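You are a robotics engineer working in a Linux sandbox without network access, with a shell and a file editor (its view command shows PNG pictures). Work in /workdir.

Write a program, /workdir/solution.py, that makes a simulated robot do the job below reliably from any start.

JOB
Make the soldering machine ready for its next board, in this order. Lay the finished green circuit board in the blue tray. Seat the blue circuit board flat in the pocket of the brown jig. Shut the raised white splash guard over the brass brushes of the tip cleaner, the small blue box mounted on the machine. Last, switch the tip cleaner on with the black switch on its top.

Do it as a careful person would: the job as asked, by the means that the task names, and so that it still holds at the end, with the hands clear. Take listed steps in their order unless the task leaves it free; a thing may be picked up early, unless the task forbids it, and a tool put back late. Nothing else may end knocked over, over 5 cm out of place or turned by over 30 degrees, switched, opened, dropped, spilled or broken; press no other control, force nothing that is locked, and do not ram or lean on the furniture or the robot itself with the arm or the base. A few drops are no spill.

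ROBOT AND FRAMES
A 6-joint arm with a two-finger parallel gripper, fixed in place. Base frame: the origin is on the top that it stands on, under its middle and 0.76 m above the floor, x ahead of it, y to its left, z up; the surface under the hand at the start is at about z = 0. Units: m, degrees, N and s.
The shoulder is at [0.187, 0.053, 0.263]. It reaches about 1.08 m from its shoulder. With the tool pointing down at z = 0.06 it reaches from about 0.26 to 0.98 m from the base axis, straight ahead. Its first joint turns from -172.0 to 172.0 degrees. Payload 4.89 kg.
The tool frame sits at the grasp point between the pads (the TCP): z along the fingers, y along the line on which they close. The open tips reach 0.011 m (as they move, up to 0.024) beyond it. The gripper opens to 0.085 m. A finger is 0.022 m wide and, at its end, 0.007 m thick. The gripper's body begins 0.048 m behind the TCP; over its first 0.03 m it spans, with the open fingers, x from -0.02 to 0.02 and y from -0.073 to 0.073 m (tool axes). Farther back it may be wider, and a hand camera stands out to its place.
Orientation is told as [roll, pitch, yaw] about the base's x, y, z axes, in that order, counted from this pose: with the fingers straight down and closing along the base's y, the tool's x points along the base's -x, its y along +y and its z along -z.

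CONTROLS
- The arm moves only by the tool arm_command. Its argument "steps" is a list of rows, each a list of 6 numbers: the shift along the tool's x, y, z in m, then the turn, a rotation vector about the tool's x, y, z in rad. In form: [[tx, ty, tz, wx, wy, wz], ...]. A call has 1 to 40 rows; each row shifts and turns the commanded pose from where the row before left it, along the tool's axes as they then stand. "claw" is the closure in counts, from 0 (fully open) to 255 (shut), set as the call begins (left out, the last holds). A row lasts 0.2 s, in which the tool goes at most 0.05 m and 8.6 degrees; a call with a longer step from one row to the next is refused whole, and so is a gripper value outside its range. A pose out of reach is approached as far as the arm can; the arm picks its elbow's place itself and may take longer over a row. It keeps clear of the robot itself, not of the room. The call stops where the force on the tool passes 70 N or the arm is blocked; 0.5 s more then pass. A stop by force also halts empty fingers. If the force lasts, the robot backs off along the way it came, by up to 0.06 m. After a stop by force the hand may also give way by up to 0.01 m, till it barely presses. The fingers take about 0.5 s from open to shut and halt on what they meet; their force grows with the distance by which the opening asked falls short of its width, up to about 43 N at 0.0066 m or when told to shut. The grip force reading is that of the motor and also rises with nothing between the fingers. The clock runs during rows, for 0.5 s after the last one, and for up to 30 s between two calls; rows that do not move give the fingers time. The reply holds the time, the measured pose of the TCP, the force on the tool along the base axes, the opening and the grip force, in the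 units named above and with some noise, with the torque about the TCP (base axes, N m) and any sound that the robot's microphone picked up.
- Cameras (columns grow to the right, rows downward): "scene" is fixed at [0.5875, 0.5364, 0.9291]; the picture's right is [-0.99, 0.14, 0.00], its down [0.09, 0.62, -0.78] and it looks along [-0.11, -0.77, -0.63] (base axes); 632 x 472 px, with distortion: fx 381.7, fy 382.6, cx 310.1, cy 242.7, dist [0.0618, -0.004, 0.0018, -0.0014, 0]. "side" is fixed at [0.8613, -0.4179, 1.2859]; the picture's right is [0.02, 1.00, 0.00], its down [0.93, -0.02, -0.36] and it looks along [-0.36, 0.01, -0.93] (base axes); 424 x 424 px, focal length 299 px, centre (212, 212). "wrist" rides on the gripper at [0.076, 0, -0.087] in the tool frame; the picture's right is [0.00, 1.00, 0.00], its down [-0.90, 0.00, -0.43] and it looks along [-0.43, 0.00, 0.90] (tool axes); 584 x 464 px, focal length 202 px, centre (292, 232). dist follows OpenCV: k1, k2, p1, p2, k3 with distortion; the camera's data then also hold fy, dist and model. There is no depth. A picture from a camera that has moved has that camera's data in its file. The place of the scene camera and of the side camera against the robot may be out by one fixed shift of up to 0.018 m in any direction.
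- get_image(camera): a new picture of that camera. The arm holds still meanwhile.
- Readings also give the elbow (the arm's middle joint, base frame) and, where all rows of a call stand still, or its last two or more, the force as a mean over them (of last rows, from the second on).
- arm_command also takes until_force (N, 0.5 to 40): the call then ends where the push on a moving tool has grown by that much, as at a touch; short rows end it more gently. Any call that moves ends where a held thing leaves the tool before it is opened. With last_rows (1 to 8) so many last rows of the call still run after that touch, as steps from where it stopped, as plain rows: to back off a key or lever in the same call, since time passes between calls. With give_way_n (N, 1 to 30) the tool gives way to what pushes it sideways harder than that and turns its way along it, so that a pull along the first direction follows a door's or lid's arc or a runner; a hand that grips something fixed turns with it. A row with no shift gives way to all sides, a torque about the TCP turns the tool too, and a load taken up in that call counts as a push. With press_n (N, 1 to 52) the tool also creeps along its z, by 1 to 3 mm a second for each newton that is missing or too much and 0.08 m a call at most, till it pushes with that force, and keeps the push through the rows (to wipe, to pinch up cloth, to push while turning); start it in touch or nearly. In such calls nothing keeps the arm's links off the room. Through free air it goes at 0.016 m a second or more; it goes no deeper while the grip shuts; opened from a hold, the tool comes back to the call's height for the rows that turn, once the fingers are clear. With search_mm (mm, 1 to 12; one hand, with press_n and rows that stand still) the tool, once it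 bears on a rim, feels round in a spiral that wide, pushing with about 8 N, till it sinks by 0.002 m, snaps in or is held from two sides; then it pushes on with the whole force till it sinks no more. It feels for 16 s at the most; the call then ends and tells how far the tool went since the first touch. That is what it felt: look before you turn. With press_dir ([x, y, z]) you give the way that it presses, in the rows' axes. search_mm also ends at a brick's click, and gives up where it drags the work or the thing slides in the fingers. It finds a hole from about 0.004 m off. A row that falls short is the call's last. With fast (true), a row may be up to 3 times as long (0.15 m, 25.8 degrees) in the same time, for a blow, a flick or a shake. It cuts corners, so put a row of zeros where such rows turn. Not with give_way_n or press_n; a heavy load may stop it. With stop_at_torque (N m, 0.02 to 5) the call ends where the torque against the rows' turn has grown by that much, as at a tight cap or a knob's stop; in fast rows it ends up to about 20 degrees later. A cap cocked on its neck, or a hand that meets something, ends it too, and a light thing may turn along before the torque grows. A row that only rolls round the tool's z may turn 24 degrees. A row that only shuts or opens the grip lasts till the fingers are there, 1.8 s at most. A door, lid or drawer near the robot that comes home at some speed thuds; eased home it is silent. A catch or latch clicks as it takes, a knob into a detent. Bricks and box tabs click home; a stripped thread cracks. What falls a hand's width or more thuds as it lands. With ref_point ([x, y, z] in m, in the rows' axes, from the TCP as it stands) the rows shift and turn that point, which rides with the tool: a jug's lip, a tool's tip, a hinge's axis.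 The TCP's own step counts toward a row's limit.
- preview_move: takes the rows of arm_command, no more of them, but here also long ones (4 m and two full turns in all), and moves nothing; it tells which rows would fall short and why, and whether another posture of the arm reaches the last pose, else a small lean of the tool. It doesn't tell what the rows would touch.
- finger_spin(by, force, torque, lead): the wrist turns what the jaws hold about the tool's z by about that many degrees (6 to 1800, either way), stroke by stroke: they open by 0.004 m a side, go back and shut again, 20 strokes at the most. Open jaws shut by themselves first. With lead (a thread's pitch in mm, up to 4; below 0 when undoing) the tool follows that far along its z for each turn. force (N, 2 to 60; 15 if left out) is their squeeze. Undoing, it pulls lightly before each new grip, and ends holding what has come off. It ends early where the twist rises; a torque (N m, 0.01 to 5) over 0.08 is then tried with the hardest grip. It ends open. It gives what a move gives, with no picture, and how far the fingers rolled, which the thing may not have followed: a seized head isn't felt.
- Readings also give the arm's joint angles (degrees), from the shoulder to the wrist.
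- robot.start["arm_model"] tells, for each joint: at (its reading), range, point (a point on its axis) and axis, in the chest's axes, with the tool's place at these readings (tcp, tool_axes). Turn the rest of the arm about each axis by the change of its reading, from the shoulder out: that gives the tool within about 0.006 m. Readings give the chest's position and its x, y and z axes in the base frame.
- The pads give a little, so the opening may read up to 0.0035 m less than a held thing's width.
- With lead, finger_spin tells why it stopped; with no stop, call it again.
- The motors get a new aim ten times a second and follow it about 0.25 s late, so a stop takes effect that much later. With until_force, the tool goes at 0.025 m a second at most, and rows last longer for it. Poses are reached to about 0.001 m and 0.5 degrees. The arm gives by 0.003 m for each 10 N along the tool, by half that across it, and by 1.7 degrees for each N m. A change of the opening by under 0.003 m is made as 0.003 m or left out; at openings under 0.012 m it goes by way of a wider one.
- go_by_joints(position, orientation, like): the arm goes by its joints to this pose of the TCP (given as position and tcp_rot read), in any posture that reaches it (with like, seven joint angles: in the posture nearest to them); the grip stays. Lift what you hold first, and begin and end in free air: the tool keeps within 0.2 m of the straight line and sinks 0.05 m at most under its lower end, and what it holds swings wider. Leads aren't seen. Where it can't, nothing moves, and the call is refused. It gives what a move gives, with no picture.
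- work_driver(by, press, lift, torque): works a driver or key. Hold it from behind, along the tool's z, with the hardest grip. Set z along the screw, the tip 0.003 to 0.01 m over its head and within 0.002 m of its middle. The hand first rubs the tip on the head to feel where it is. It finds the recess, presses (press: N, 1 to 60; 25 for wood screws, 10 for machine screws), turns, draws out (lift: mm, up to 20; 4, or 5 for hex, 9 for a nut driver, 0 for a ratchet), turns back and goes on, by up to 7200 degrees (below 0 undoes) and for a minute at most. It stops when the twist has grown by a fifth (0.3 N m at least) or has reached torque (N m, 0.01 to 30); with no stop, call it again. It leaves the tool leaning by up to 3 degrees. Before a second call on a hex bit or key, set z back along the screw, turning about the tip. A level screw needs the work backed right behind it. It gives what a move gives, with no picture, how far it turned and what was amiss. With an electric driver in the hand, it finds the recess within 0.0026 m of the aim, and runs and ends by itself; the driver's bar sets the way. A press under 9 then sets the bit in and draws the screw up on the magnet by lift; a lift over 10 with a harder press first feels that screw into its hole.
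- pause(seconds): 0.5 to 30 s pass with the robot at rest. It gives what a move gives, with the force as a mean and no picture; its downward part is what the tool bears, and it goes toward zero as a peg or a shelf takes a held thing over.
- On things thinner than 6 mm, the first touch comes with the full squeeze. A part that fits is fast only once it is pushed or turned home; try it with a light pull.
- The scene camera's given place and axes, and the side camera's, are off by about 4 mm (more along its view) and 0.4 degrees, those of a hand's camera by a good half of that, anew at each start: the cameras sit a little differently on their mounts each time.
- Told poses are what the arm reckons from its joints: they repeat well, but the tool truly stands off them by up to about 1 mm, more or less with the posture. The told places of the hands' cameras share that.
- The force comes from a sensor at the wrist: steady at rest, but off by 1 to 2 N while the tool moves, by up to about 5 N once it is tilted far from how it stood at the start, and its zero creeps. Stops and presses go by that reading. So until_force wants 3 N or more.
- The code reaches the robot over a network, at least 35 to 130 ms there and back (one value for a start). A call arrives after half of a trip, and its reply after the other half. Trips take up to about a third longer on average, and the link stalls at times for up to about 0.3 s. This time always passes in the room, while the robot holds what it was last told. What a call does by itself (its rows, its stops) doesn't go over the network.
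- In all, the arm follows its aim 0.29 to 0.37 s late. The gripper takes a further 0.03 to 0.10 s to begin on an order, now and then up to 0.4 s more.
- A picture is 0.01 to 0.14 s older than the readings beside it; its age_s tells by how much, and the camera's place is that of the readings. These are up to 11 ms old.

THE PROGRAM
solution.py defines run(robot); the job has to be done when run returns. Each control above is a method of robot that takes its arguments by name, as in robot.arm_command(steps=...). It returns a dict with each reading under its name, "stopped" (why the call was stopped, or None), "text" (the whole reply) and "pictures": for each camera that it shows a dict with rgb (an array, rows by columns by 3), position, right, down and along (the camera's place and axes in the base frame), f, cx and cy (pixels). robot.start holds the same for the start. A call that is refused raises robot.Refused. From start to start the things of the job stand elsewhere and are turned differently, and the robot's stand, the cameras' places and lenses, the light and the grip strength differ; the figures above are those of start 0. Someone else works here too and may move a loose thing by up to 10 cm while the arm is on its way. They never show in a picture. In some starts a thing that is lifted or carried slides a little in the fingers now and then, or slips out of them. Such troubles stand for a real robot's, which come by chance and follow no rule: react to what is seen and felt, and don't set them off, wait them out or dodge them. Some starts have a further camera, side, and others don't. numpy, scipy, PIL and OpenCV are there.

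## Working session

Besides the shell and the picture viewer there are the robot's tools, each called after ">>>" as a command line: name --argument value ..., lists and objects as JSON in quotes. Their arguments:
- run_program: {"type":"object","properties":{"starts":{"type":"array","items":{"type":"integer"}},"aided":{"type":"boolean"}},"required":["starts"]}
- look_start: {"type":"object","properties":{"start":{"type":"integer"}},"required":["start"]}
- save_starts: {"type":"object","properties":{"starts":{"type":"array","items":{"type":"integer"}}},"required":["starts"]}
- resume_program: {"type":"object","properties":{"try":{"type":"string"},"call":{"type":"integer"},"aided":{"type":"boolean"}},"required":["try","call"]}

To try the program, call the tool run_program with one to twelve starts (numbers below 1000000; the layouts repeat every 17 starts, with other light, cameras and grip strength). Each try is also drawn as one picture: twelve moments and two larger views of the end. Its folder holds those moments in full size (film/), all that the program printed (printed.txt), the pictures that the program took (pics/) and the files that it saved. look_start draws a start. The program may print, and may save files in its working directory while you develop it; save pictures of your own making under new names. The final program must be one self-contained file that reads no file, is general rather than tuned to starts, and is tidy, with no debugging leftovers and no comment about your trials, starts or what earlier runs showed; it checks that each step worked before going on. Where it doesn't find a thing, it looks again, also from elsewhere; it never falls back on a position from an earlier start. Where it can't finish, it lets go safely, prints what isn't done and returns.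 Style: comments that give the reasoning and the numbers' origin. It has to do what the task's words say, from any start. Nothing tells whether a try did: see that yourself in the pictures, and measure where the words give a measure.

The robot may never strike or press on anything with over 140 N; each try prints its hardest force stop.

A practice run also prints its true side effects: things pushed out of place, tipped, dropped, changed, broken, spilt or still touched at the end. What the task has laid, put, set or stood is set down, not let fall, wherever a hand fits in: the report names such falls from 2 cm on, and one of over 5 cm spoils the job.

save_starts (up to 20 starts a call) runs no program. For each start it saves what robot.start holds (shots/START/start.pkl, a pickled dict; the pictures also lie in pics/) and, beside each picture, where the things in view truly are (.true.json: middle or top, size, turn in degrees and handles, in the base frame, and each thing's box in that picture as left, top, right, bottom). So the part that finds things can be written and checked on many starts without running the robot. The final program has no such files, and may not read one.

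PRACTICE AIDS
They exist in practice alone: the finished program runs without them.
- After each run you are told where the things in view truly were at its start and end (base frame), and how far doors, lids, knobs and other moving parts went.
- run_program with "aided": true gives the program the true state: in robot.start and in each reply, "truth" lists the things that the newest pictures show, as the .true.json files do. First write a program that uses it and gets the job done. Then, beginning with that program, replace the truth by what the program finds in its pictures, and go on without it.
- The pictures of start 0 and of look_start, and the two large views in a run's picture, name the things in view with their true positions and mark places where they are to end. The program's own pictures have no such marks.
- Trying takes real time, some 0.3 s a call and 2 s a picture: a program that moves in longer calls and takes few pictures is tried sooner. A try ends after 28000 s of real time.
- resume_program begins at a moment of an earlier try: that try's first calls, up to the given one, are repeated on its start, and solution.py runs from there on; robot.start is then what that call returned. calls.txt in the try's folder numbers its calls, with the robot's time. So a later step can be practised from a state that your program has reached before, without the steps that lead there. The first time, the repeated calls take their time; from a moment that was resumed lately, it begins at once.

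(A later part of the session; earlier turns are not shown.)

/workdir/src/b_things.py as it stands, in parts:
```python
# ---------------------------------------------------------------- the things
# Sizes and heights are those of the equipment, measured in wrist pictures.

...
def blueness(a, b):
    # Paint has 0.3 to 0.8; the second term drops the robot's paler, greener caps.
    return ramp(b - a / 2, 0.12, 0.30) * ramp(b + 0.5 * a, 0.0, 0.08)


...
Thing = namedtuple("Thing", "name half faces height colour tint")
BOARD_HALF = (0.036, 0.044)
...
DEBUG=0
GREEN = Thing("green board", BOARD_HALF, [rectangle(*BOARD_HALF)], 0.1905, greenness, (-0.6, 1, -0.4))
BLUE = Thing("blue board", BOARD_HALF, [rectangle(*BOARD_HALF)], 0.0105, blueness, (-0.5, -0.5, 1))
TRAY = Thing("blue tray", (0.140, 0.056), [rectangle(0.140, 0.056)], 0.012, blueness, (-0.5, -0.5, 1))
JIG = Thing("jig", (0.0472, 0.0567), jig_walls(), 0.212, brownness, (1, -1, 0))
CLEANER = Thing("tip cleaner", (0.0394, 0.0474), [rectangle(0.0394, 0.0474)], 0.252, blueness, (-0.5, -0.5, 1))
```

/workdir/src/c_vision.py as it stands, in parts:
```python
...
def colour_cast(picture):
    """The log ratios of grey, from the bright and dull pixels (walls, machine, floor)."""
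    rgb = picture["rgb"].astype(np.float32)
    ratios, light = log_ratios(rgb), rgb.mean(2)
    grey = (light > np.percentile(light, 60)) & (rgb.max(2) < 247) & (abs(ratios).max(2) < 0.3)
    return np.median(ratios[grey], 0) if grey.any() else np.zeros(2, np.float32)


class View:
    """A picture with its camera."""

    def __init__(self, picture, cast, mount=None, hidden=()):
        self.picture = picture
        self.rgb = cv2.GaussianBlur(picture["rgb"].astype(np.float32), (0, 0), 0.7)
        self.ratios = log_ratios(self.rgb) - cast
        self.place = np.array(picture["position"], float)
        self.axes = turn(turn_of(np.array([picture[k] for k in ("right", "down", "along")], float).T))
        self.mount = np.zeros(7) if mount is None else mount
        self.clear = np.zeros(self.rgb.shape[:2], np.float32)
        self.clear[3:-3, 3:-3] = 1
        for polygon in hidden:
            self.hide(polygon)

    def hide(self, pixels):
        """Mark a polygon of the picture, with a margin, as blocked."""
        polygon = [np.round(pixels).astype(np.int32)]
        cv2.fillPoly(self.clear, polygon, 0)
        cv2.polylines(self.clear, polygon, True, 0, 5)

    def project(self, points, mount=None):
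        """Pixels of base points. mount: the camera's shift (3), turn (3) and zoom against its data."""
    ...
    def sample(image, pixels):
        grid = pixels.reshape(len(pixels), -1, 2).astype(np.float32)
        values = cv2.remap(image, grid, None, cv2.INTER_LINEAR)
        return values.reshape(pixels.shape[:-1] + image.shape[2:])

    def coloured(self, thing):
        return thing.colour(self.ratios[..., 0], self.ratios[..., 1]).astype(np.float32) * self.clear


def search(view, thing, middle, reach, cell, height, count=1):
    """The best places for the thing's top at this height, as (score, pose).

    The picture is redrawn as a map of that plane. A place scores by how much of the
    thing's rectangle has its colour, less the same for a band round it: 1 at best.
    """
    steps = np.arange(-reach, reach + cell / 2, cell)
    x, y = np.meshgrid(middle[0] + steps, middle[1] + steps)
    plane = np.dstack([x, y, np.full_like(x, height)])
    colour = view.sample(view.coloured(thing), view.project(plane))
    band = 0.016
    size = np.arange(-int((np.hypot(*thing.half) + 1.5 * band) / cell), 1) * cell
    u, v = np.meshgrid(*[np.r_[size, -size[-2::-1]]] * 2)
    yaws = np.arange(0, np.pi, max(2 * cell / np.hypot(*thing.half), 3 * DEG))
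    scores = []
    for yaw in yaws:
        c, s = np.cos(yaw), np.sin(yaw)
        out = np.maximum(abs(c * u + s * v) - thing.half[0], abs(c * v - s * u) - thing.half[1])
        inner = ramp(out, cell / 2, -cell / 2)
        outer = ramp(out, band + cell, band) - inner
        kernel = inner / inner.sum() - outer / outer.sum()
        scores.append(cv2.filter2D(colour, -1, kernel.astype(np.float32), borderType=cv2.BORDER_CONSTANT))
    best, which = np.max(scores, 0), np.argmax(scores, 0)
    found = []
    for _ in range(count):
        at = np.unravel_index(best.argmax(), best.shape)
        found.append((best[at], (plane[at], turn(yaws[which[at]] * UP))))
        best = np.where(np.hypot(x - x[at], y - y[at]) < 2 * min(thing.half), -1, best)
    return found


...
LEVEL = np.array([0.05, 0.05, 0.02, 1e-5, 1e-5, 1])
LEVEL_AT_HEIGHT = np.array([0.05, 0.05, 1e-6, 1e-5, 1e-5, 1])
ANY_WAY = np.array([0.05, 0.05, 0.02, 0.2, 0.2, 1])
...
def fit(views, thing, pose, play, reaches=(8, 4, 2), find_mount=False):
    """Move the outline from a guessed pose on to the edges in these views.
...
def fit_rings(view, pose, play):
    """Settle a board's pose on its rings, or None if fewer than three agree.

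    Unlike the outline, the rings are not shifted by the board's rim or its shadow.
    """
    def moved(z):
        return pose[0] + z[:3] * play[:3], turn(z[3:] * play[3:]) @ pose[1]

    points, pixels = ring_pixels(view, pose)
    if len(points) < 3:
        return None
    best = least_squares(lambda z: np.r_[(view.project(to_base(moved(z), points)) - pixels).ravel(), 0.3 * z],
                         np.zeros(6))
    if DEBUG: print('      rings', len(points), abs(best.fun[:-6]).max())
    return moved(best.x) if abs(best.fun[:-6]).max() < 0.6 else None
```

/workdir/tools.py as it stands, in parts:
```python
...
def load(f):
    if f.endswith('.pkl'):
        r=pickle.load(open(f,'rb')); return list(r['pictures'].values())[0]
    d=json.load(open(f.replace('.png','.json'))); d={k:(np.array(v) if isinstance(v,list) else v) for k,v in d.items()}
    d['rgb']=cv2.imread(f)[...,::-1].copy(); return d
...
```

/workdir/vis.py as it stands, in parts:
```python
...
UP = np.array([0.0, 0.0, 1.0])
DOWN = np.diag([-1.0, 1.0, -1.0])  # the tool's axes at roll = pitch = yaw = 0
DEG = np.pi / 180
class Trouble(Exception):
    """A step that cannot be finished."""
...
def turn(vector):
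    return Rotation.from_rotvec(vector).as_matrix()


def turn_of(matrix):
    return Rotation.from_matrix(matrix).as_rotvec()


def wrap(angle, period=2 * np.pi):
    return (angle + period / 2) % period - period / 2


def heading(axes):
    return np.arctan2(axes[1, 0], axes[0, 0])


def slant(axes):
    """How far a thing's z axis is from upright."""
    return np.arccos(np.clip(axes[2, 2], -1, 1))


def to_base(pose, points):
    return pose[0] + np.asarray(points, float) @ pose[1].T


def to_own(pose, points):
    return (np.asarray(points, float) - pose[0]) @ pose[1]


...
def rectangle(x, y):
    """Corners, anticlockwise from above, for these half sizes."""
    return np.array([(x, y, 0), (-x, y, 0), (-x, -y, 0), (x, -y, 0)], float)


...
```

View /workdir/v/a.png

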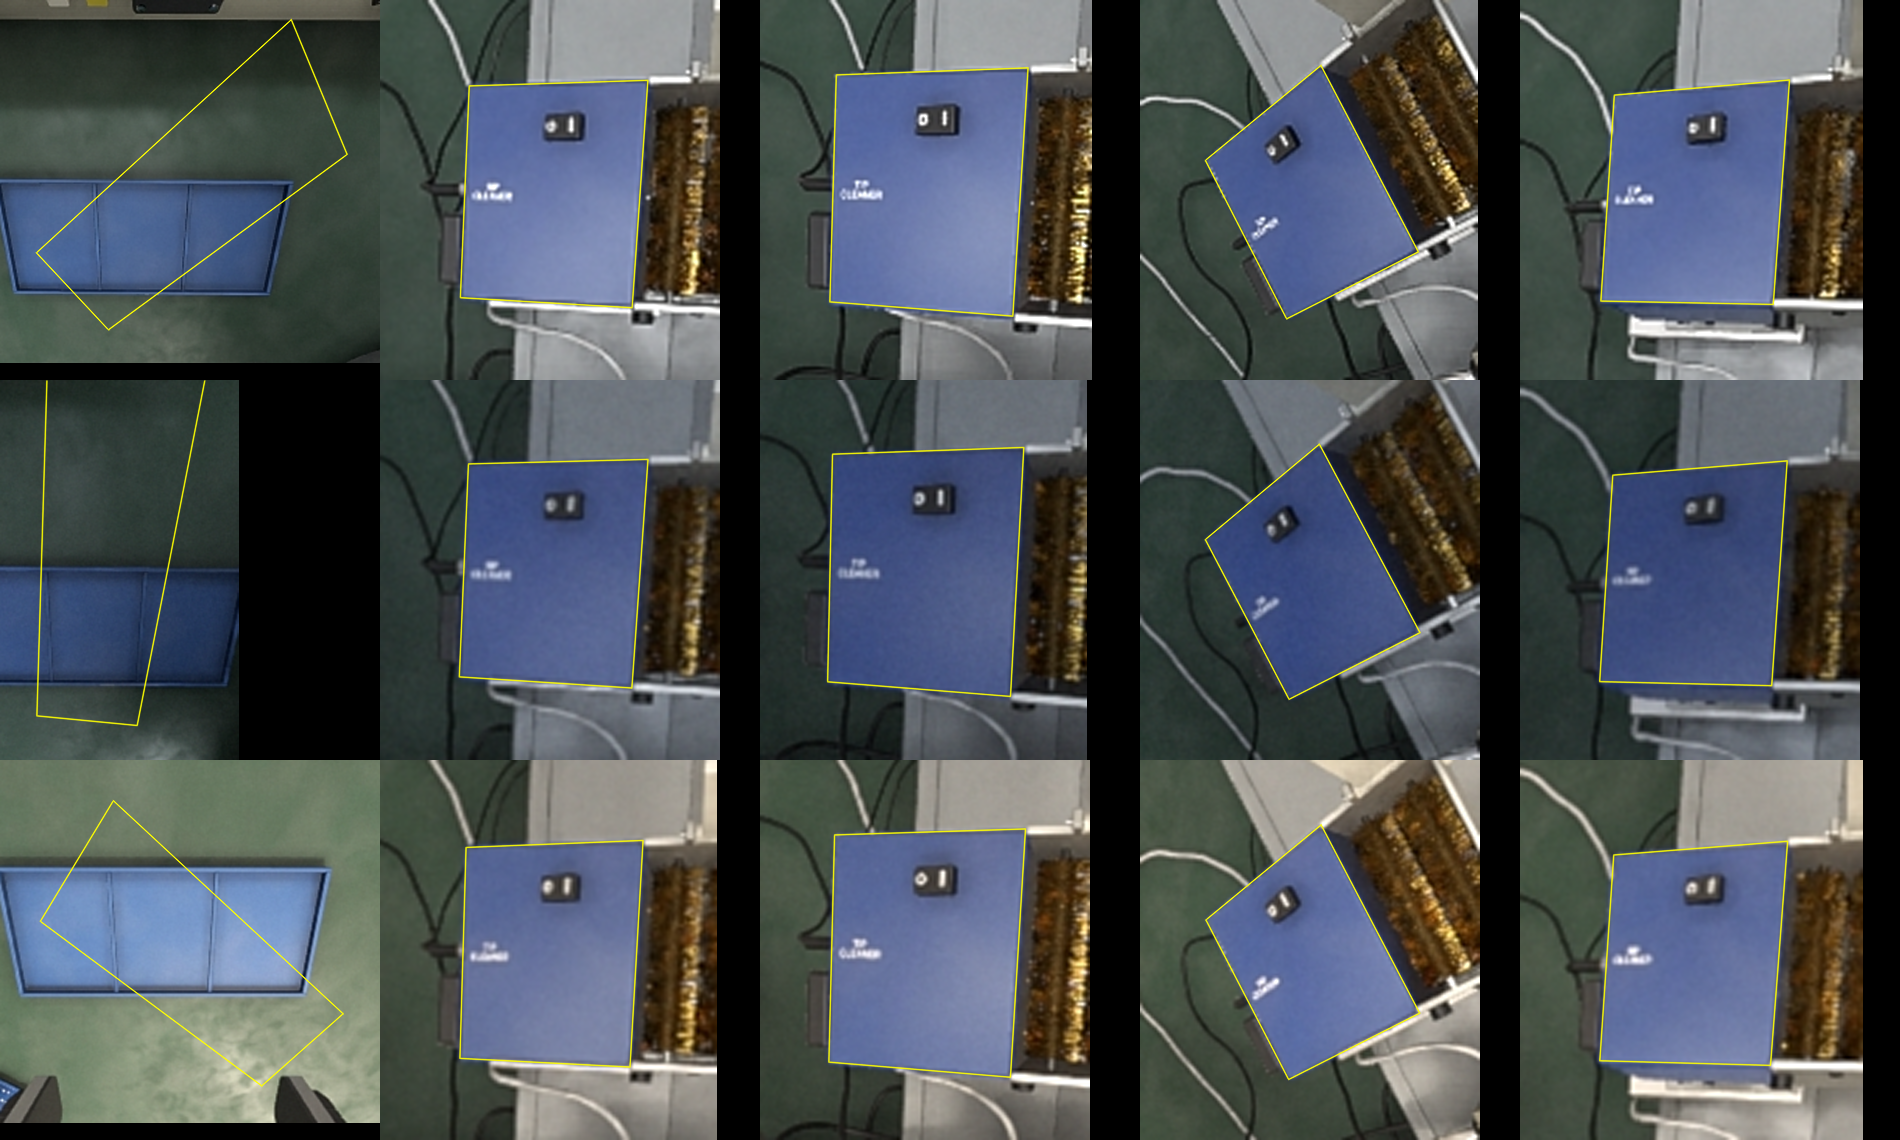

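```bash
cd /workdir; python - <<'E'
s=open('src/c_vision.py').read()
old=s[s.index('    steps = np.arange(-reach, reach + cell / 2, cell)'):s.index('    yaws = np.arange(0, np.pi')]
new='''    band = 0.016
    span = int((np.hypot(*thing.half) + 1.5 * band) / cell)
    u, v = np.meshgrid(*[np.arange(-span, span + 1) * cell] * 2)
    steps = np.arange(-int(reach / cell) - span, int(reach / cell) + span + 1) * cell
    x, y = np.meshgrid(middle[0] + steps, middle[1] + steps)
    plane = np.dstack([x, y, np.full_like(x, height)])
    colour = view.sample(view.coloured(thing), view.project(plane))
    plane = plane[span:-span, span:-span]
'''
s=s.replace(old,new)
s=s.replace("scores.append(cv2.filter2D(colour, -1, kernel.astype(np.float32), borderType=cv2.BORDER_CONSTANT))","scores.append(cv2.matchTemplate(colour, kernel.astype(np.float32), cv2.TM_CCORR))")
s=s.replace("best = np.where(np.hypot(x - x[at], y - y[at]) < 2 * min(thing.half), -1, best)","best = np.where(np.linalg.norm(plane - plane[at], axis=2) < 2 * min(thing.half), -1, best)")
s=s.replace("    if DEBUG: print('      rings', len(points), abs(best.fun[:-6]).max())\n","")
s=s.replace("def __init__(self, picture, cast, mount=None, hidden=()):","def __init__(self, picture, cast, mount=None):").replace("        for polygon in hidden:\n            self.hide(polygon)\n","")
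s=s.replace('''    def hide(self, pixels):
        """Mark a polygon of the picture, with a margin, as blocked."""
        polygon = [np.round(pixels).astype(np.int32)]
''','''    def hide(self, points):
        """Mark what lies behind the body with these corners, and a margin, as blocked."""
        polygon = [cv2.convexHull(np.round(self.project(points)).astype(np.int32))]
''')
open('src/c_vision.py','w').write(s)
s=open('src/b_things.py').read().replace('DEBUG=0\n','')
s+='''SWITCH = Thing("switch", (0.0085, 0.006), [], 0.2545, lambda a, b: 1 - blueness(a, b), None)
BOARD_HEIGHT = 0.0105  # of its top face over its feet
REST_HEIGHTS = np.arange(0.03, 0.26, 0.02)  # where else a fallen board's top may be

# In the tray's axes: three compartments between low ribs, on a floor 3 mm thick.
COMPARTMENTS = (0.0, 0.091, -0.091)
TRAY_FLOOR = 0.003
# In the jig's axes: the pocket's play round a board, the seated board's top, the cleaner.
POCKET_PLAY = np.array([0.0012, 0.0011])
SEATED = -0.0015
CLEANER_FROM_JIG = np.array([0.186, -0.173, 0.040])
# In the cleaner's axes: the switch, and the guard's hinge under its 88 mm long arm.
SWITCH_PLACE = np.array([-0.0055, -0.028, 0.0])
HINGE = np.array([-0.089, -0.047, 0.004])

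# What the hand must stay clear of, as boxes (low corner, high corner).
MACHINE_BOXES = [  # in the jig's axes
    ((-0.048, -0.057, -0.04), (0.048, 0.057, 0.0)),  # the jig
    ((-0.37, -0.60, -0.30), (0.24, 0.255, -0.087)),  # the body, with its buttons
    ((0.27, -0.03, -0.30), (0.42, 0.24, 0.015)),  # the soldering station
    ((0.08, -0.23, -0.30), (0.23, -0.12, 0.135)),  # the cleaner with its raised guard
]
STAND_BOX = ((-0.20, -0.21, -0.10), (0.16, 0.14, 0.12))  # the robot's own foot, base frame

'''
open('src/b_things.py','w').write(s)
E
cat > src/d_arm.py <<'E'

# ---------------------------------------------------------------- the arm

OPEN, ROUND_BOARD, OFF_BOARD, SHUT = 0, 8, 20, 255  # claw counts: 85, 83, 79 and 0 mm
SHUT_TIPS = np.array([0.011, 0.007, 0.024])  # half sizes and reach of the shut fingers' end
TRAVEL = 0.29  # TCP height that takes a held board over the jig (0.212) and the station (0.225)


def tool(yaw, lean=(0, 0, 0)):
    """The tool's axes: pointing down with this yaw, then leant by a level rotation vector."""
    return turn(lean) @ turn(yaw * UP) @ DOWN


def yaw_and_lean(axes):
    across = np.cross(-UP, axes[:, 2])
    size = np.linalg.norm(across)
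    lean = across * np.arctan2(size, -axes[2, 2]) / max(size, 1e-9)
    return heading(turn(-lean) @ axes @ DOWN), lean


def hand_parts(width):
    """The corners of the fingers, their links and the body at this opening (tool frame)."""
    tip, gap = np.interp(width, [0, 0.04, 0.072, 0.085], [0.024, 0.022, 0.015, 0.011]), width / 2
    finger = [(gap, tip), (gap + 0.008, tip), (gap + 0.016, tip - 0.03), (gap, tip - 0.04)]
    links = [(gap, tip - 0.036), (gap + 0.02, tip - 0.036), (0.075, -0.062), (0.075, -0.08), (0.006, -0.08)]
    parts = [[(x, side * y, z) for x in xs for y, z in section]
             for side in (1, -1) for xs, section in (((-0.011, 0.011), finger), ((-0.014, 0.019), links))]
    return parts + [[(x, y, z) for x in (-0.02, 0.032) for y in (-0.04, 0.04) for z in (-0.056, -0.08)]]


# The open hand with its camera and the wrist above it, for judging clearance.
HAND = np.vstack(hand_parts(0.085) + [[(x, y, z) for x in (0.05, 0.11) for y in (-0.03, 0.03) for z in (-0.06, -0.11)],
                                      [(x, y, -0.14) for x in (-0.05, 0.05) for y in (-0.05, 0.05)]])


class Arm:
    """Moves to poses in the base frame."""

    def __init__(self, robot):
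        self.robot = robot
        model = robot.start["arm_model"]
        points, side = np.array(model["point"]), np.array(model["axis"][1])
        self.hub = points[0] + robot.start["chest position"]  # the shoulder's height on the first axis
        self.upper, self.fore = (np.linalg.norm(np.cross(points[b] - points[a], side)) for a, b in ((1, 3), (3, 4)))
        self.offset = (points[5] - points[0]) @ side
        self.link = np.linalg.norm(np.cross(points[6] - points[5], model["axis"][6]))
        self.hand = (model["tcp"] - points[5]) @ model["axis"][6]
        self.read(robot.start)
        self.aim = self.pose

    def read(self, reply):
        self.reply, self.width = reply, reply["grip_width"]
        self.pose = (np.array(reply["position"], float),
                     Rotation.from_euler("xyz", reply["tcp_rot"], degrees=True).as_matrix() @ DOWN)

    def posture(self, pose):
        """The first joint, the elbow's bend and the last joint at this pose."""
        place, axes = pose
        wrist = place - self.hand * axes[:, 2] - self.hub
        first = np.arctan2(wrist[1], wrist[0]) - np.arcsin(min(1, self.offset / np.hypot(*wrist[:2])))
        side = np.array([-np.sin(first), np.cos(first), 0])
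        inward = np.cross(side, axes[:, 2])
        span = np.linalg.norm(wrist + self.link * inward / np.linalg.norm(inward) - self.offset * side)
        bend = (span ** 2 - self.upper ** 2 - self.fore ** 2) / (2 * self.upper * self.fore)
        return first, np.arccos(np.clip(bend, -1, 1)), np.arctan2(side @ axes[:, 0], side @ axes[:, 1])

    def reaches(self, pose):
        """Whether the joints keep a margin to their limits (elbow 2 to 164, the others 170 and 175)."""
        first, bend, last = self.posture(pose)
        return abs(first) < 160 * DEG and 18 * DEG < bend < 158 * DEG and abs(last) < 168 * DEG

    def follow(self, poses, step=0.045, **options):
        """Go through the poses in rows of at most step; tells whether the call was stopped."""
        place, axes = self.aim
        rows = []
        for next_place, next_axes in poses:
            shift, twist = next_place - place, turn_of(axes.T @ next_axes)
            count = int(max(np.linalg.norm(shift) / step, np.linalg.norm(twist) / (8 * DEG))) + 1
            rows += [(np.r_[shift @ axes @ turn(twist * i / count), twist] / count).tolist() for i in range(count)]
            place, axes = next_place, next_axes
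        held = self.width
        for i in range(0, len(rows), 40):
            self.read(self.robot.arm_command(steps=rows[i:i + 40], **options))
            if self.reply["stopped"] or self.width < held - 0.02:
                break
        # Rows add to the robot's own aim, which isn't told. It lies within about 1 mm
        # of the reading, so the reckoned aim is drawn half-way to that after each move.
        LOG('   move', np.round(self.pose[0], 4), self.reply['tcp_rot'], 'err', np.round((self.pose[0]-place)*1e3, 1), np.round(turn_of(axes.T @ self.pose[1])/DEG, 1), (self.reply['stopped'] or '')[:60], self.reply['ft_force'], self.width, [l for l in self.reply['text'].split('\n') if 'heard' in l])
        miss = np.linalg.norm(self.pose[0] - place)
        share = 0.0 if self.reply["stopped"] or miss > 0.005 else 0.5
        self.aim = (self.pose[0] + share * (place - self.pose[0]),
                    self.pose[1] @ turn(share * turn_of(self.pose[1].T @ axes)))
        if miss > 0.015 and not self.reply["stopped"] and self.width > held - 0.02:
            raise Trouble("the arm falls short of its aim")
        return bool(self.reply["stopped"])

    def go(self, pose, step=0.045, **options):
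        return self.follow([pose], step, **options)

    def rise(self, by, step=0.02, **options):
        return self.go((self.aim[0] + by * UP, self.aim[1]), step, **options)

    def touch_down(self, depth, force):
        """Sink at 7 mm/s, so that the stop's lag adds little force; tells whether it touched."""
        return self.rise(-depth, 0.0015, until_force=force)

    def arc_to(self, pose):
        """Poses on an arc round the first axis, turning the way that the last joint allows."""
        (yaw, lean), (end_yaw, end_lean) = yaw_and_lean(self.aim[1]), yaw_and_lean(pose[1])
        first, _, last = np.subtract(self.posture(pose), self.posture(self.aim))
        end_yaw = yaw + first - last + wrap(end_yaw - yaw - (first - last))
        start, end = (np.r_[np.hypot(*arm[:2]), np.arctan2(arm[1], arm[0]), arm[2], y, l]
                      for arm, y, l in ((self.aim[0] - self.hub, yaw, lean), (pose[0] - self.hub, end_yaw, end_lean)))
        change = end - start
        length = np.linalg.norm(change[:3] * (1, max(start[0], end[0]), 1))
        count = int(max(length / 0.04, np.linalg.norm(change[3:]) / (7 * DEG))) + 1
        return [(self.hub + (r * np.cos(a), r * np.sin(a), z), tool(y, l))
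                for r, a, z, y, *l in np.linspace(start, end, count + 1)[1:]]

    def grip(self, claw):
        self.read(self.robot.arm_command(steps=[[0.0] * 6] * 3, claw=claw))
        LOG('   grip', claw, self.width, self.reply['grasp_force'], [l for l in self.reply['text'].split('\n') if 'heard' in l])

E
cat > src/e_job.py <<'E'

# ---------------------------------------------------------------- the job

GRIP_DEPTH = 0.009  # the TCP over a board's top: the tips, 15 mm on, then end 4 mm over its feet


class Slipped(Trouble):
    """The board has left the fingers."""


def lifted(pose, by):
    return pose[0] + by * UP, pose[1]


def half_turns(axes):
    """Boards, jig and tray look the same turned half round."""
    return [axes, axes @ turn(np.pi * UP)]


def apart(pose, other):
    """The level distance between two poses, and the turn between them, half turns aside."""
    return np.linalg.norm((pose[0] - other[0])[:2]), abs(wrap(heading(pose[1]) - heading(other[1]), np.pi))


def spot(view, thing, middle, reach, heights):
    """The thing's pose near middle, or None; and the likeliest place for another look, or None."""
    likeliest = (0.3, None)
    for group in heights:
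        score, pose = max((search(view, thing, middle, reach, 0.003, height)[0] for height in group),
                          key=lambda found: found[0])
        LOG('  spot', thing.name, round(float(score), 2), np.round(pose[0], 3))
        if score > 0.55:  # true places score 0.7 to 0.9, the end of a longer thing about 0.5
            found = fit([view], thing, pose, LEVEL)
            LOG('    fit', np.round(found.pose[0], 4), round(heading(found.pose[1])/DEG, 1), round(found.match, 2))
            if found.match > 0.45:
                return found.pose, pose[0]
        likeliest = max(likeliest, (score, pose[0]), key=lambda found: found[0])
    return None, likeliest[1]


def measure_board(view, board, middle, reach):
    """A board's full pose from a close view, or None."""
    score, pose = search(view, board, middle, reach, 0.002, middle[2])[0]
    outline = fit([view], board, pose, ANY_WAY)
    pose = fit_rings(view, outline.pose, ANY_WAY) if score > 0.35 else None
    LOG('  board', round(float(score), 2), round(outline.match, 2), np.round(outline.pose[0], 4), pose and (np.round(pose[0], 4), np.round(Rotation.from_matrix(pose[1]).as_euler('xyz', degrees=True), 2)))
    if pose is None and score > 0.55 and outline.match > 0.6:  # glare on the rings
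        pose = outline.pose
    if pose is not None and slant(pose[1]) < 1.5 * DEG:  # no more than the noise: level is the better guess
        level = (pose[0], turn(heading(pose[1]) * UP))
        pose = fit_rings(view, level, LEVEL) or level
    return pose


class Job:
    def __init__(self, robot):
        self.robot = robot
        self.arm = Arm(robot)
        self.casts = {name: colour_cast(picture) for name, picture in robot.start["pictures"].items()}
        self.mount = np.zeros(7)
        self.jig = self.cleaner = None
        self.held = None  # the held board's pose in the tool frame

    # ---- looking

    def view(self, camera="wrist"):
        picture = self.robot.get_image(camera=camera)["pictures"][camera]
        SAVE(picture, camera, self)
        if camera != "wrist":
            return View(picture, self.casts[camera])
        view = View(picture, self.casts[camera], self.mount)
        for part in hand_parts(self.arm.width):
            view.hide(to_base(self.arm.pose, part))
        return view

    def view_past_board(self):
        view = self.view()
        if self.held is not None:
            view.hide(to_base(self.arm.pose, to_base(self.held, rectangle(*BOARD_HALF))))
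        return view

    def look_over(self, place):
        """Take the wrist camera high over a place, to see some 0.2 m round it."""
        out = place[:2] - self.arm.hub[:2]
        azimuth = np.arctan2(out[1], out[0])
        # The picture is widest sideways, so that side covers what the arm cannot reach over.
        radius = np.clip(np.linalg.norm(out), 0.36, 0.72)
        middle = np.r_[self.arm.hub[:2] + radius * out / np.linalg.norm(out), np.clip(place[2] + 0.23, 0.32, 0.44)]
        ahead = 0.045 if self.held is None else 0.12  # of the fingers, or of the board between them
        poses = [(middle - ahead * axes[:, 0], axes) for axes in (tool(azimuth + s * np.pi / 2) for s in (1, -1))]
        last = self.arm.posture(self.arm.aim)[2]
        self.travel(min(poses, key=lambda pose: abs(self.arm.posture(pose)[2] - last)))
        return self.view_past_board()

    def likely_places(self, thing, views, heights):
        """Up to three places that these views suggest, those that most agree on first."""
        found = [(score, pose[0]) for view in views for height in heights
                 for score, pose in search(view, thing, (0.4, 0.0), 0.9, 0.007, height, 2)
                 if score > 0.35 and 0.2 < np.linalg.norm((pose[0] - self.arm.hub)[:2]) < 1.0]
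        support = [sum(score ** 2 for score, other in found if np.linalg.norm(other - place) < 0.06)
                   for _, place in found]
        places = []
        for index in np.argsort(support)[::-1]:
            if all(np.linalg.norm((found[index][1] - place)[:2]) > 0.1 for place in places):
                places.append(found[index][1])
        return places[:3]

    def places(self, thing, near):
        """Places to look for a thing: where it was, where the cameras see it, then all round."""
        if near is not None:
            yield near
        heights = [thing.height] if near is None or thing not in (GREEN, BLUE) else [0.01, 0.135, 0.2]
        yield from self.likely_places(thing, [self.view(camera) for camera in self.casts], heights)
        for azimuth in np.array([0, 35, 70, -35, -70]) * DEG:
            view = self.look_over(self.arm.hub + (0.55 * np.cos(azimuth), 0.55 * np.sin(azimuth), 0))
            yield from self.likely_places(thing, [view], heights)

    def find(self, thing, near=None):
        """Look, from one place after another, until the wrist camera has the thing's outline."""
        heights = [[thing.height], [BOARD_HEIGHT, *REST_HEIGHTS]] if thing in (GREEN, BLUE) else [[thing.height]]
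        for place in self.places(thing, near):
            for _ in range(2):
                pose, likeliest = spot(self.look_over(place), thing, place, 0.2, heights)
                if pose is not None and not (thing is BLUE and self.on_cleaner(pose)):
                    return pose
                if likeliest is None or np.linalg.norm((likeliest - place)[:2]) < 0.04:
                    break
                place = likeliest
        raise Trouble(f"the {thing.name} is nowhere to be seen")

    def on_cleaner(self, pose):
        return np.linalg.norm(to_own(self.jig, pose[0]) - CLEANER_FROM_JIG) < 0.08

    def survey(self):
        """Find the jig, and from views all round it, how the wrist camera sits on its mount."""
        for _ in range(3):
            jig = self.find(JIG, None if self.jig is None else self.jig[0])
            self.jig = jig = (np.r_[jig[0][:2], JIG.height], jig[1])
            views = []
            azimuth, _, last = self.arm.posture(self.arm.aim)
            for share, height in zip((1, 1 / 3, -1 / 3, -1), (0.16, 0.08, 0.08, 0.08)):
                axes = tool(azimuth - np.copysign(125 * DEG, last) * share)
                self.travel((jig[0] - axes @ (0.03, 0, height), axes))
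                views.append(self.view())
            found = fit(views, JIG, jig, LEVEL_AT_HEIGHT, find_mount=True)
            LOG('  survey', np.round(found.pose[0], 4), round(heading(found.pose[1])/DEG, 2), round(found.match, 2), np.round(found.mount*1e3, 1))
            if found.match > 0.65:
                self.mount = found.mount
                # Of the jig's two like ends, Y is the one toward the robot, which works from the front.
                axes = max(half_turns(found.pose[1]), key=lambda axes: axes[:, 1] @ (self.arm.hub - jig[0]))
                self.jig = (found.pose[0], axes)
                return
        raise Trouble("the views of the jig do not agree")

    # ---- moving

    def check_move(self, stopped):
        if self.held is not None and self.arm.width < 0.06:
            self.held = None
            raise Slipped("the board slipped out of the fingers")
        if stopped:
            raise Trouble("the hand met something on its way")

    def travel(self, pose):
        """Go up to the travel height, over, and down to the pose; little shifts go straight."""
        arm = self.arm
        step = 0.045 if self.held is None else 0.03
        if np.linalg.norm((pose[0] - arm.aim[0])[:2]) > 0.02 or np.linalg.norm(turn_of(arm.aim[1].T @ pose[1])) > 0.3:
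            if arm.aim[0][2] < TRAVEL - 0.005:
                self.check_move(arm.rise(TRAVEL - arm.aim[0][2], step))
            over = lifted(pose, max(0, TRAVEL - pose[0][2]))
            self.check_move(arm.follow(arm.arc_to(over)))
            if pose[0][2] >= TRAVEL:
                return
        self.check_move(arm.go(pose, step))

    def clearance(self, pose):
        """The least distance from the hand at this pose to the machine and the robot's foot."""
        points = to_base(pose, HAND)
        boxes = [(to_own(self.jig, points), box) for box in MACHINE_BOXES] + [(points, STAND_BOX)]
        return min(np.maximum(low - own, own - high).max(1).min() for own, (low, high) in boxes)

    def roomiest(self, choices):
        """Of (pose, cost, ...) choices, the reachable one with the most room, up to 3 cm, less its cost."""
        choices = [c for c in choices if self.arm.reaches(c[0]) and self.arm.reaches(lifted(c[0], 0.06))]
        if not choices:
            raise Trouble("the place is out of reach")
        return max(choices, key=lambda c: min(self.clearance(c[0]), 0.03) - c[1]
                   - 0.001 * abs(self.arm.posture(c[0])[2]))

    # ---- boards

    def grasp_for(self, pose):
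        """The tool's pose for a grip across the board's 72 mm, off its middle if that gives room."""
        grasps = [((to_base((pose[0], axes), (0, slide, GRIP_DEPTH)), axes @ tool(np.pi / 2)), abs(slide) / 2)
                  for axes in half_turns(pose[1]) for slide in (0, 0.02, -0.02)]
        return self.roomiest(grasps)[0]

    def pick_up(self, board, pose):
        """Close in on the board, looking again at each stop in case it was moved; tells if it is held."""
        arm = self.arm
        arm.grip(ROUND_BOARD)
        for _ in range(3):
            self.travel(lifted(self.grasp_for(pose), 0.07))
            seen = measure_board(self.view(), board, pose[0], 0.12)
            if seen is None:
                return False
            (shift, twist), pose = apart(seen, pose), seen
            if shift < 0.01 and twist < 8 * DEG:
                break
        else:
            return False
        grasp = self.grasp_for(pose)
        self.travel(lifted(grasp, 0.06))
        blocked = arm.go(lifted(grasp, 0.014), 0.005, until_force=6)  # the tips are now 10 mm over the board
        seen = None if blocked else measure_board(self.view(), board, pose[0], 0.03)
        if seen is not None and apart(seen, pose) < (0.004,) and not arm.go(grasp, 0.002, until_force=5):
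            arm.grip(SHUT)
            if abs(arm.width - 0.071) < 0.005:
                self.held = (to_own(arm.pose, seen[0]), arm.pose[1].T @ seen[1])
                self.check_move(arm.rise(0.04, 0.01))
                return True
            arm.grip(ROUND_BOARD)
        arm.rise(0.06)
        return False

    def measure_held(self, board):
        """Renew the board's pose in the hand, since it may slide; gives the view past it."""
        view = self.view()
        pose = measure_board(view, board, to_base(self.arm.pose, self.held[0]), 0.04)
        if pose is not None:
            self.held = (to_own(self.arm.pose, pose[0]), self.arm.pose[1].T @ pose[1])
            LOG('  held', np.round(self.held[0]*1e3, 1), np.round(Rotation.from_matrix(self.held[1] @ DOWN).as_euler('xyz', degrees=True), 1))
        view.hide(to_base(self.arm.pose, to_base(self.held, rectangle(*BOARD_HALF))))
        return view

    def holding_at(self, pose):
        """The tool's poses that bring the held board to this pose, either way round."""
        return [(pose[0] - axes @ self.held[1].T @ self.held[0], axes @ self.held[1].T) for axes in half_turns(pose[1])]

    def nearest_holding(self, pose):
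        return max(self.holding_at(pose), key=lambda held: held[1][:, 0] @ self.arm.aim[1][:, 0])

    def release(self):
        self.arm.grip(OFF_BOARD)
        self.held = None
        self.arm.rise(0.012, 0.004)
        self.arm.rise(0.05, claw=OPEN)

    def lay_in_tray(self, tray):
        """Set the held green board down on the floor of a compartment; gives the tray's pose."""
        arm = self.arm
        for _ in range(4):
            spots = [(np.r_[to_base(tray, (x, 0, 0))[:2], TRAY_FLOOR + BOARD_HEIGHT], tray[1]) for x in COMPARTMENTS]
            choices = [(pose, 0.05 * abs(x) + max(0, self.arm.posture(pose)[1] - 148 * DEG), x)
                       for x, place in zip(COMPARTMENTS, spots) for pose in self.holding_at(place)]
            pose, _, x = self.roomiest(choices)
            self.travel(lifted(pose, 0.08))
            found = fit([self.measure_held(GREEN)], TRAY, tray, LEVEL_AT_HEIGHT)
            LOG('  tray', np.round(found.pose[0], 4), round(heading(found.pose[1])/DEG, 2), round(found.match, 2), x)
            if found.match < 0.5 or apart(found.pose, tray) > (0.008,):
                tray = self.find(TRAY, tray[0])
                tray = (np.r_[tray[0][:2], TRAY.height], tray[1])
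                continue
            tray = found.pose
            pose = self.nearest_holding((np.r_[to_base(tray, (x, 0, 0))[:2], TRAY_FLOOR + BOARD_HEIGHT], tray[1]))
            self.check_move(arm.go(lifted(pose, 0.014), 0.005, until_force=6))
            touched = arm.touch_down(0.024, 3)
            self.check_move(False)
            LOG('  tray touch', touched, round(arm.pose[0][2] - pose[0][2], 4))
            if touched and arm.pose[0][2] < pose[0][2] + 0.005:  # the rim would stop it 9 mm higher
                self.release()
                return tray
        raise Trouble("the green board does not come down on the tray's floor")

    def lies_in_tray(self, pose, tray):
        corners = to_own(tray, to_base(pose, rectangle(*BOARD_HALF)))
        return (abs(corners[:, :2]) < TRAY.half).all() and slant(pose[1]) < 4 * DEG and pose[0][2] < 0.018

    def green_to_tray(self):
        tray = self.find(TRAY)
        tray = (np.r_[tray[0][:2], TRAY.height], tray[1])
        near = None
        for _ in range(6):
            pose = self.find(GREEN, near)
            near = pose[0]
            try:
                if not self.pick_up(GREEN, pose):
                    continue
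                tray = self.lay_in_tray(tray)
            except Slipped:
                near = self.after_slip()
                continue
            near = np.r_[self.arm.pose[0][:2], TRAY_FLOOR + BOARD_HEIGHT]
            pose = measure_board(self.view(), GREEN, near, 0.05)
            if pose is not None and self.lies_in_tray(pose, tray):
                return
        raise Trouble("the green board is not in the tray")

    def after_slip(self):
        """Open the hand and let the board come to rest; gives the place to look first."""
        LOG('SLIPPED')
        self.arm.rise(0.03, claw=OPEN)
        self.arm.read(self.robot.pause(seconds=1.0))
        return np.r_[self.arm.pose[0][:2], min(self.arm.pose[0][2], GREEN.height)]

    def overhang(self, pose):
        """By how much the board's worst corner is outside the pocket's opening; below 0 it fits."""
        corners = abs(to_own(self.jig, to_base(pose, rectangle(*BOARD_HALF)))[:, :2])
        return (corners - BOARD_HALF - POCKET_PLAY).max()

    def seat_in_jig(self):
        """Bring the held blue board over the pocket until the fingertips rest on its walls, and let go.

        The fingers don't fit into the pocket, so the board sinks the last 7 mm by itself.
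        It has 1 mm of play, about what the arm's moves scatter by: so board and jig are
        measured in one picture and the hand comes down anew until they line up.
        """
        arm = self.arm
        pose = self.roomiest([(pose, 0) for pose in self.holding_at(lifted(self.jig, 0.05))])[0]
        self.travel(pose)
        down, tries = False, 0
        for _ in range(20):
            found = fit([self.measure_held(BLUE)], JIG, self.jig, LEVEL, reaches=(4, 2))
            LOG('  jig', np.round(found.pose[0], 4), round(heading(found.pose[1])/DEG, 2), round(found.match, 2))
            if found.match < 0.4 or apart(found.pose, self.jig) > (0.003,):
                jig = self.find(JIG, self.jig[0])
                self.jig = (jig[0], max(half_turns(jig[1]), key=lambda axes: axes[:, 1] @ self.jig[1][:, 1]))
                self.travel(self.roomiest([(pose, 0) for pose in self.holding_at(lifted(self.jig, 0.05))])[0])
                down = False
                continue
            self.jig = found.pose
            board = (to_base(arm.pose, self.held[0]), arm.pose[1] @ self.held[1])
            LOG('  rel', np.round(to_own(self.jig, board[0])*1e3, 2), round(wrap(heading(board[1])-heading(self.jig[1]), np.pi)/DEG, 2), 'overhang', round(self.overhang(board)*1e3, 2), down)
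            if down and self.overhang(board) < -0.0006 + 0.00005 * tries:
                self.release()
                return
            if down:
                tries += 1
                self.check_move(arm.rise(0.012))
            self.check_move(arm.go(self.nearest_holding(lifted(self.jig, 0.016)), 0.01))
            down = arm.go(self.nearest_holding(lifted(self.jig, -0.005)), 0.0015, until_force=3)
            self.check_move(False)
        raise Trouble("the blue board does not line up with the pocket")

    def is_seated(self, pose):
        """With one edge on a wall, a board leans by 2 degrees and its middle is 1.6 mm higher."""
        corners = to_own(self.jig, to_base(pose, rectangle(*BOARD_HALF)))
        LOG('  seated?', np.round(corners*1e3, 1).tolist())
        return self.overhang(pose) < 0.0005 and corners[:, 2].max() < SEATED + 0.0017

    def blue_to_jig(self):
        near = None
        for _ in range(6):
            pose = self.find(BLUE, near)
            near = pose[0]
            try:
                if not self.pick_up(BLUE, pose):
                    continue
                self.seat_in_jig()
            except Slipped:
                near = self.after_slip()
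                continue
            near = self.jig[0]
            view = self.view()
            self.jig = fit([view], JIG, self.jig, LEVEL, reaches=(2,)).pose
            pose = fit_rings(view, lifted(self.jig, SEATED), ANY_WAY)
            if pose is not None and self.is_seated(pose):
                return
            break
        raise Trouble("the blue board is not seated")

    # ---- the tip cleaner

    def cleaner_axes(self, cleaner):
        """The tool's axes for guard and switch.

        The fingers lean away from the machine's front, which gives the reach, and toward X,
        so that their end slopes more than the rocker (12 degrees) and presses one half only.
        Their narrow side faces the way that the guard swings.
        """
        places = to_base(cleaner, [HINGE + (0, -0.025, 0.14), SWITCH_PLACE + (0, 0, 0.06), (-0.04, 0.08, 0.16)])
        for twist in np.array([0, 20, -20, 40, -40]) * DEG:
            for lean in np.arange(25, 46, 2.5) * DEG:
                along = cleaner[1] @ (0.6 * np.sin(lean), -0.8 * np.sin(lean), -np.cos(lean))
                back = np.cross(along, cleaner[1][:, 0])
                back /= np.linalg.norm(back)
                axes = np.c_[back, np.cross(along, back), along] @ turn(twist * UP)
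                if all(self.arm.reaches((place, axes)) for place in places):
                    return axes
        raise Trouble("the tip cleaner is out of reach")

    def view_cleaner(self, shift=(0, 0, 0)):
        """From in front of the guard and 7 cm over it, the camera looks down on the cleaner."""
        self.travel((to_base(self.cleaner, np.add((-0.04, 0.08, 0.16), shift)), self.cleaner_axes(self.cleaner)))
        return self.view()

    def find_cleaner(self):
        """Measure the cleaner's top, and on it the switch; keeps both."""
        self.cleaner = (to_base(self.jig, CLEANER_FROM_JIG), self.jig[1])
        self.arm.rise(max(0, 0.40 - self.arm.aim[0][2]), 0.045)  # over the raised guard's 0.345
        for shift in ((0, 0, 0), (0, 0.05, 0), (0.04, 0.1, 0.03)):
            view = self.view_cleaner(shift)
            score, (place, _) = search(view, CLEANER, self.cleaner[0], 0.14, 0.002, CLEANER.height)[0]
            found = fit([view], CLEANER, (place, self.cleaner[1]), LEVEL_AT_HEIGHT)
            dark, (switch, _) = search(view, SWITCH, to_base(found.pose, SWITCH_PLACE), 0.008, 0.0005, SWITCH.height)[0]
            LOG('  cleaner', round(float(score), 2), round(found.match, 2), np.round(to_own(self.jig, found.pose[0])*1e3, 1), round(float(dark), 2), np.round(to_own(found.pose, switch)*1e3, 1))
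            if score > 0.5 and found.match > 0.45 and dark > 0.5:
                self.cleaner, self.switch = found.pose, switch
                return
        raise Trouble("the tip cleaner is nowhere to be seen")

    def patch(self, view, xs, ys, z):
        """The pixels of a level rectangle given in the cleaner's axes."""
        x, y = np.meshgrid(np.arange(*xs, 0.001), np.arange(*ys, 0.001))
        return view.project(to_base(self.cleaner, np.dstack([x, y, np.full_like(x, z)])))

    def shut_guard(self):
        """Reach behind the guard with shut fingers, lead it round its hinge and feel it lie flat."""
        arm = self.arm
        self.find_cleaner()
        arm.grip(SHUT)
        axes = self.cleaner_axes(self.cleaner)

        def edge_at(y, z):
            """The pose with the fingers' leading edge at this place from the hinge."""
            return to_base(self.cleaner, HINGE + (0, y, z)) - axes @ (SHUT_TIPS * (-1, 0, 1)), axes

        for _ in range(3):
            self.check_move(arm.go(edge_at(0.06, 0.12)))
            self.check_move(arm.go(edge_at(-0.025, 0.115), 0.03))
            self.check_move(arm.go(edge_at(-0.025, 0.072), 0.005, until_force=8))
            # The edge runs 72 mm from the hinge, and 2 mm off the guard's plane for its thickness.
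            angles = np.arange(100, 9, -5) * DEG + 0.002 / 0.072
            arm.follow([edge_at(0.072 * np.cos(a), 0.072 * np.sin(a)) for a in angles], 0.005, until_force=12)
            touched = arm.touch_down(0.022, 4)
            height = arm.pose[0][2] - edge_at(0.072, 0)[0][2]
            arm.rise(0.05)
            view = self.view_cleaner()
            plate = view.sample(view.ratios, self.patch(view, (-0.086, -0.067), (-0.035, 0.008), 0.006))
            white = (abs(plate).max(2) < 0.2).mean()  # the brass under it has b near -0.7
            LOG('  guard', touched, round(height, 4), round(white, 2))
            if touched and height < 0.008 and white > 0.8:
                return
        raise Trouble("the splash guard does not lie shut")

    def brushes_turn(self):
        """Whether the brass beside the guard changes between pictures more than the still top does."""
        views = [self.view_cleaner(), self.view(), self.view()]
        brass = self.patch(views[0], (-0.059, -0.044), (-0.03, 0.03), -0.012)
        top = self.patch(views[0], (-0.03, 0.03), (-0.04, 0.04), 0)
        change = [np.std([view.sample(view.rgb, pixels) for view in views], 0).mean() for pixels in (brass, top)]
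        LOG('  brushes', np.round(change, 2))
        return change[0] > 2.5 * change[1]

    def switch_on(self):
        """Press the rocker's raised half, marked I, with the fingers' lowest corner."""
        arm = self.arm
        axes = self.cleaner_axes(self.cleaner)
        corner = min((axes @ (SHUT_TIPS * (x, y, 1)) for x in (1, -1) for y in (1, -1)), key=lambda c: c[2])
        # The raised half lies toward the brushes; the rocker is 16 mm long and tips at about 3.5 N.
        for x, y, force in ((-0.006, 0.001, 7), (-0.004, -0.001, 10), (-0.008, 0.002, 10)):
            place = self.switch + self.cleaner[1] @ (x, y, 0) - corner
            self.check_move(arm.go((place + 0.03 * UP, axes), 0.03))
            self.check_move(arm.go((place + 0.009 * UP, axes), 0.01))
            arm.touch_down(0.015, force)
            arm.rise(0.04)
            if self.brushes_turn():
                return
        raise Trouble("the brushes do not turn")

    def withdraw(self):
        """Set down what is still held, where it can rest, and lift the hand clear."""
        arm = self.arm
        if self.held is not None:
            arm.rise(-arm.aim[0][2], 0.004, until_force=4)
            self.release()
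        if arm.aim[0][2] < TRAVEL:
            arm.rise(TRAVEL - arm.aim[0][2])


def run(robot):
    job = Job(robot)
    steps = [("measure the machine", job.survey),
             ("lay the green board in the blue tray", job.green_to_tray),
             ("seat the blue board in the jig", job.blue_to_jig),
             ("shut the splash guard", job.shut_guard),
             ("switch the tip cleaner on", job.switch_on)]
    for index, (name, step) in enumerate(steps):
        try:
            step()
        except (Trouble, robot.Refused) as trouble:
            print(f"Stopped: {trouble}. Not done: {'; '.join(name for name, _ in steps[index:])}.")
            try:
                job.withdraw()
            except (Trouble, robot.Refused) as trouble:
                print(f"The hand could not withdraw: {trouble}.")
            return
        print(f"Done: {name}.")
E
cat > src/z_debug.py <<'E'

import pickle
_LOG = []
def LOG(*a):
    _LOG.append(' '.join(str(x) for x in a))
    open('log.txt', 'w').write('\n'.join(_LOG) + '\n')
_N = [0]
def SAVE(picture, camera, job):
    _N[0] += 1
    pickle.dump(dict(pictures={camera: picture}, pose=job.arm.pose, width=job.arm.width, mount=job.mount, cast=job.casts[camera], held=job.held, jig=job.jig), open(f'p{_N[0]:03d}.pkl', 'wb'))
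    LOG(f'  pic {_N[0]} {camera} t={job.arm.reply["t"]}')
E
cat > build.py <<'E'
import sys,re
src=''.join(open(f'/workdir/src/{n}.py').read() for n in ('a_head','b_things','c_vision','d_arm','e_job'))
if 'final' in sys.argv:
    src=''.join(l for l in src.splitlines(True) if not re.match(r'\s*(LOG|SAVE)\(',l))
else:
    src+=open('/workdir/src/z_debug.py').read()
    for a in sys.argv[1:]: src+=open(f'/workdir/src/{a}.py').read()
open('/workdir/solution.py','w').write(src); compile(src,'s','exec')
E
python build.py; cat src/a_head.py src/b_things.py src/c_vision.py > vis.py; python - <<'E'
import pickle, solution as S, numpy as np
class R: start=pickle.load(open('shots/3/start.pkl','rb'))
j=S.Job(R); a=j.arm; print(a.hub,a.upper,a.fore,a.offset,a.link,a.hand,np.degrees(a.posture(a.pose)),R.start['joint angles'])
E
```

```text
[ 6.010e-02 -1.000e-04  2.632e-01] 0.4250319609133151 0.3919978770518272 0.13395137000000001 0.0999493071849925 0.24206326 [20.7737062  83.37764932 20.7737062 ] [20.8, -19.0, 0.0, 83.4, 64.4, 90.0, 20.8]
```

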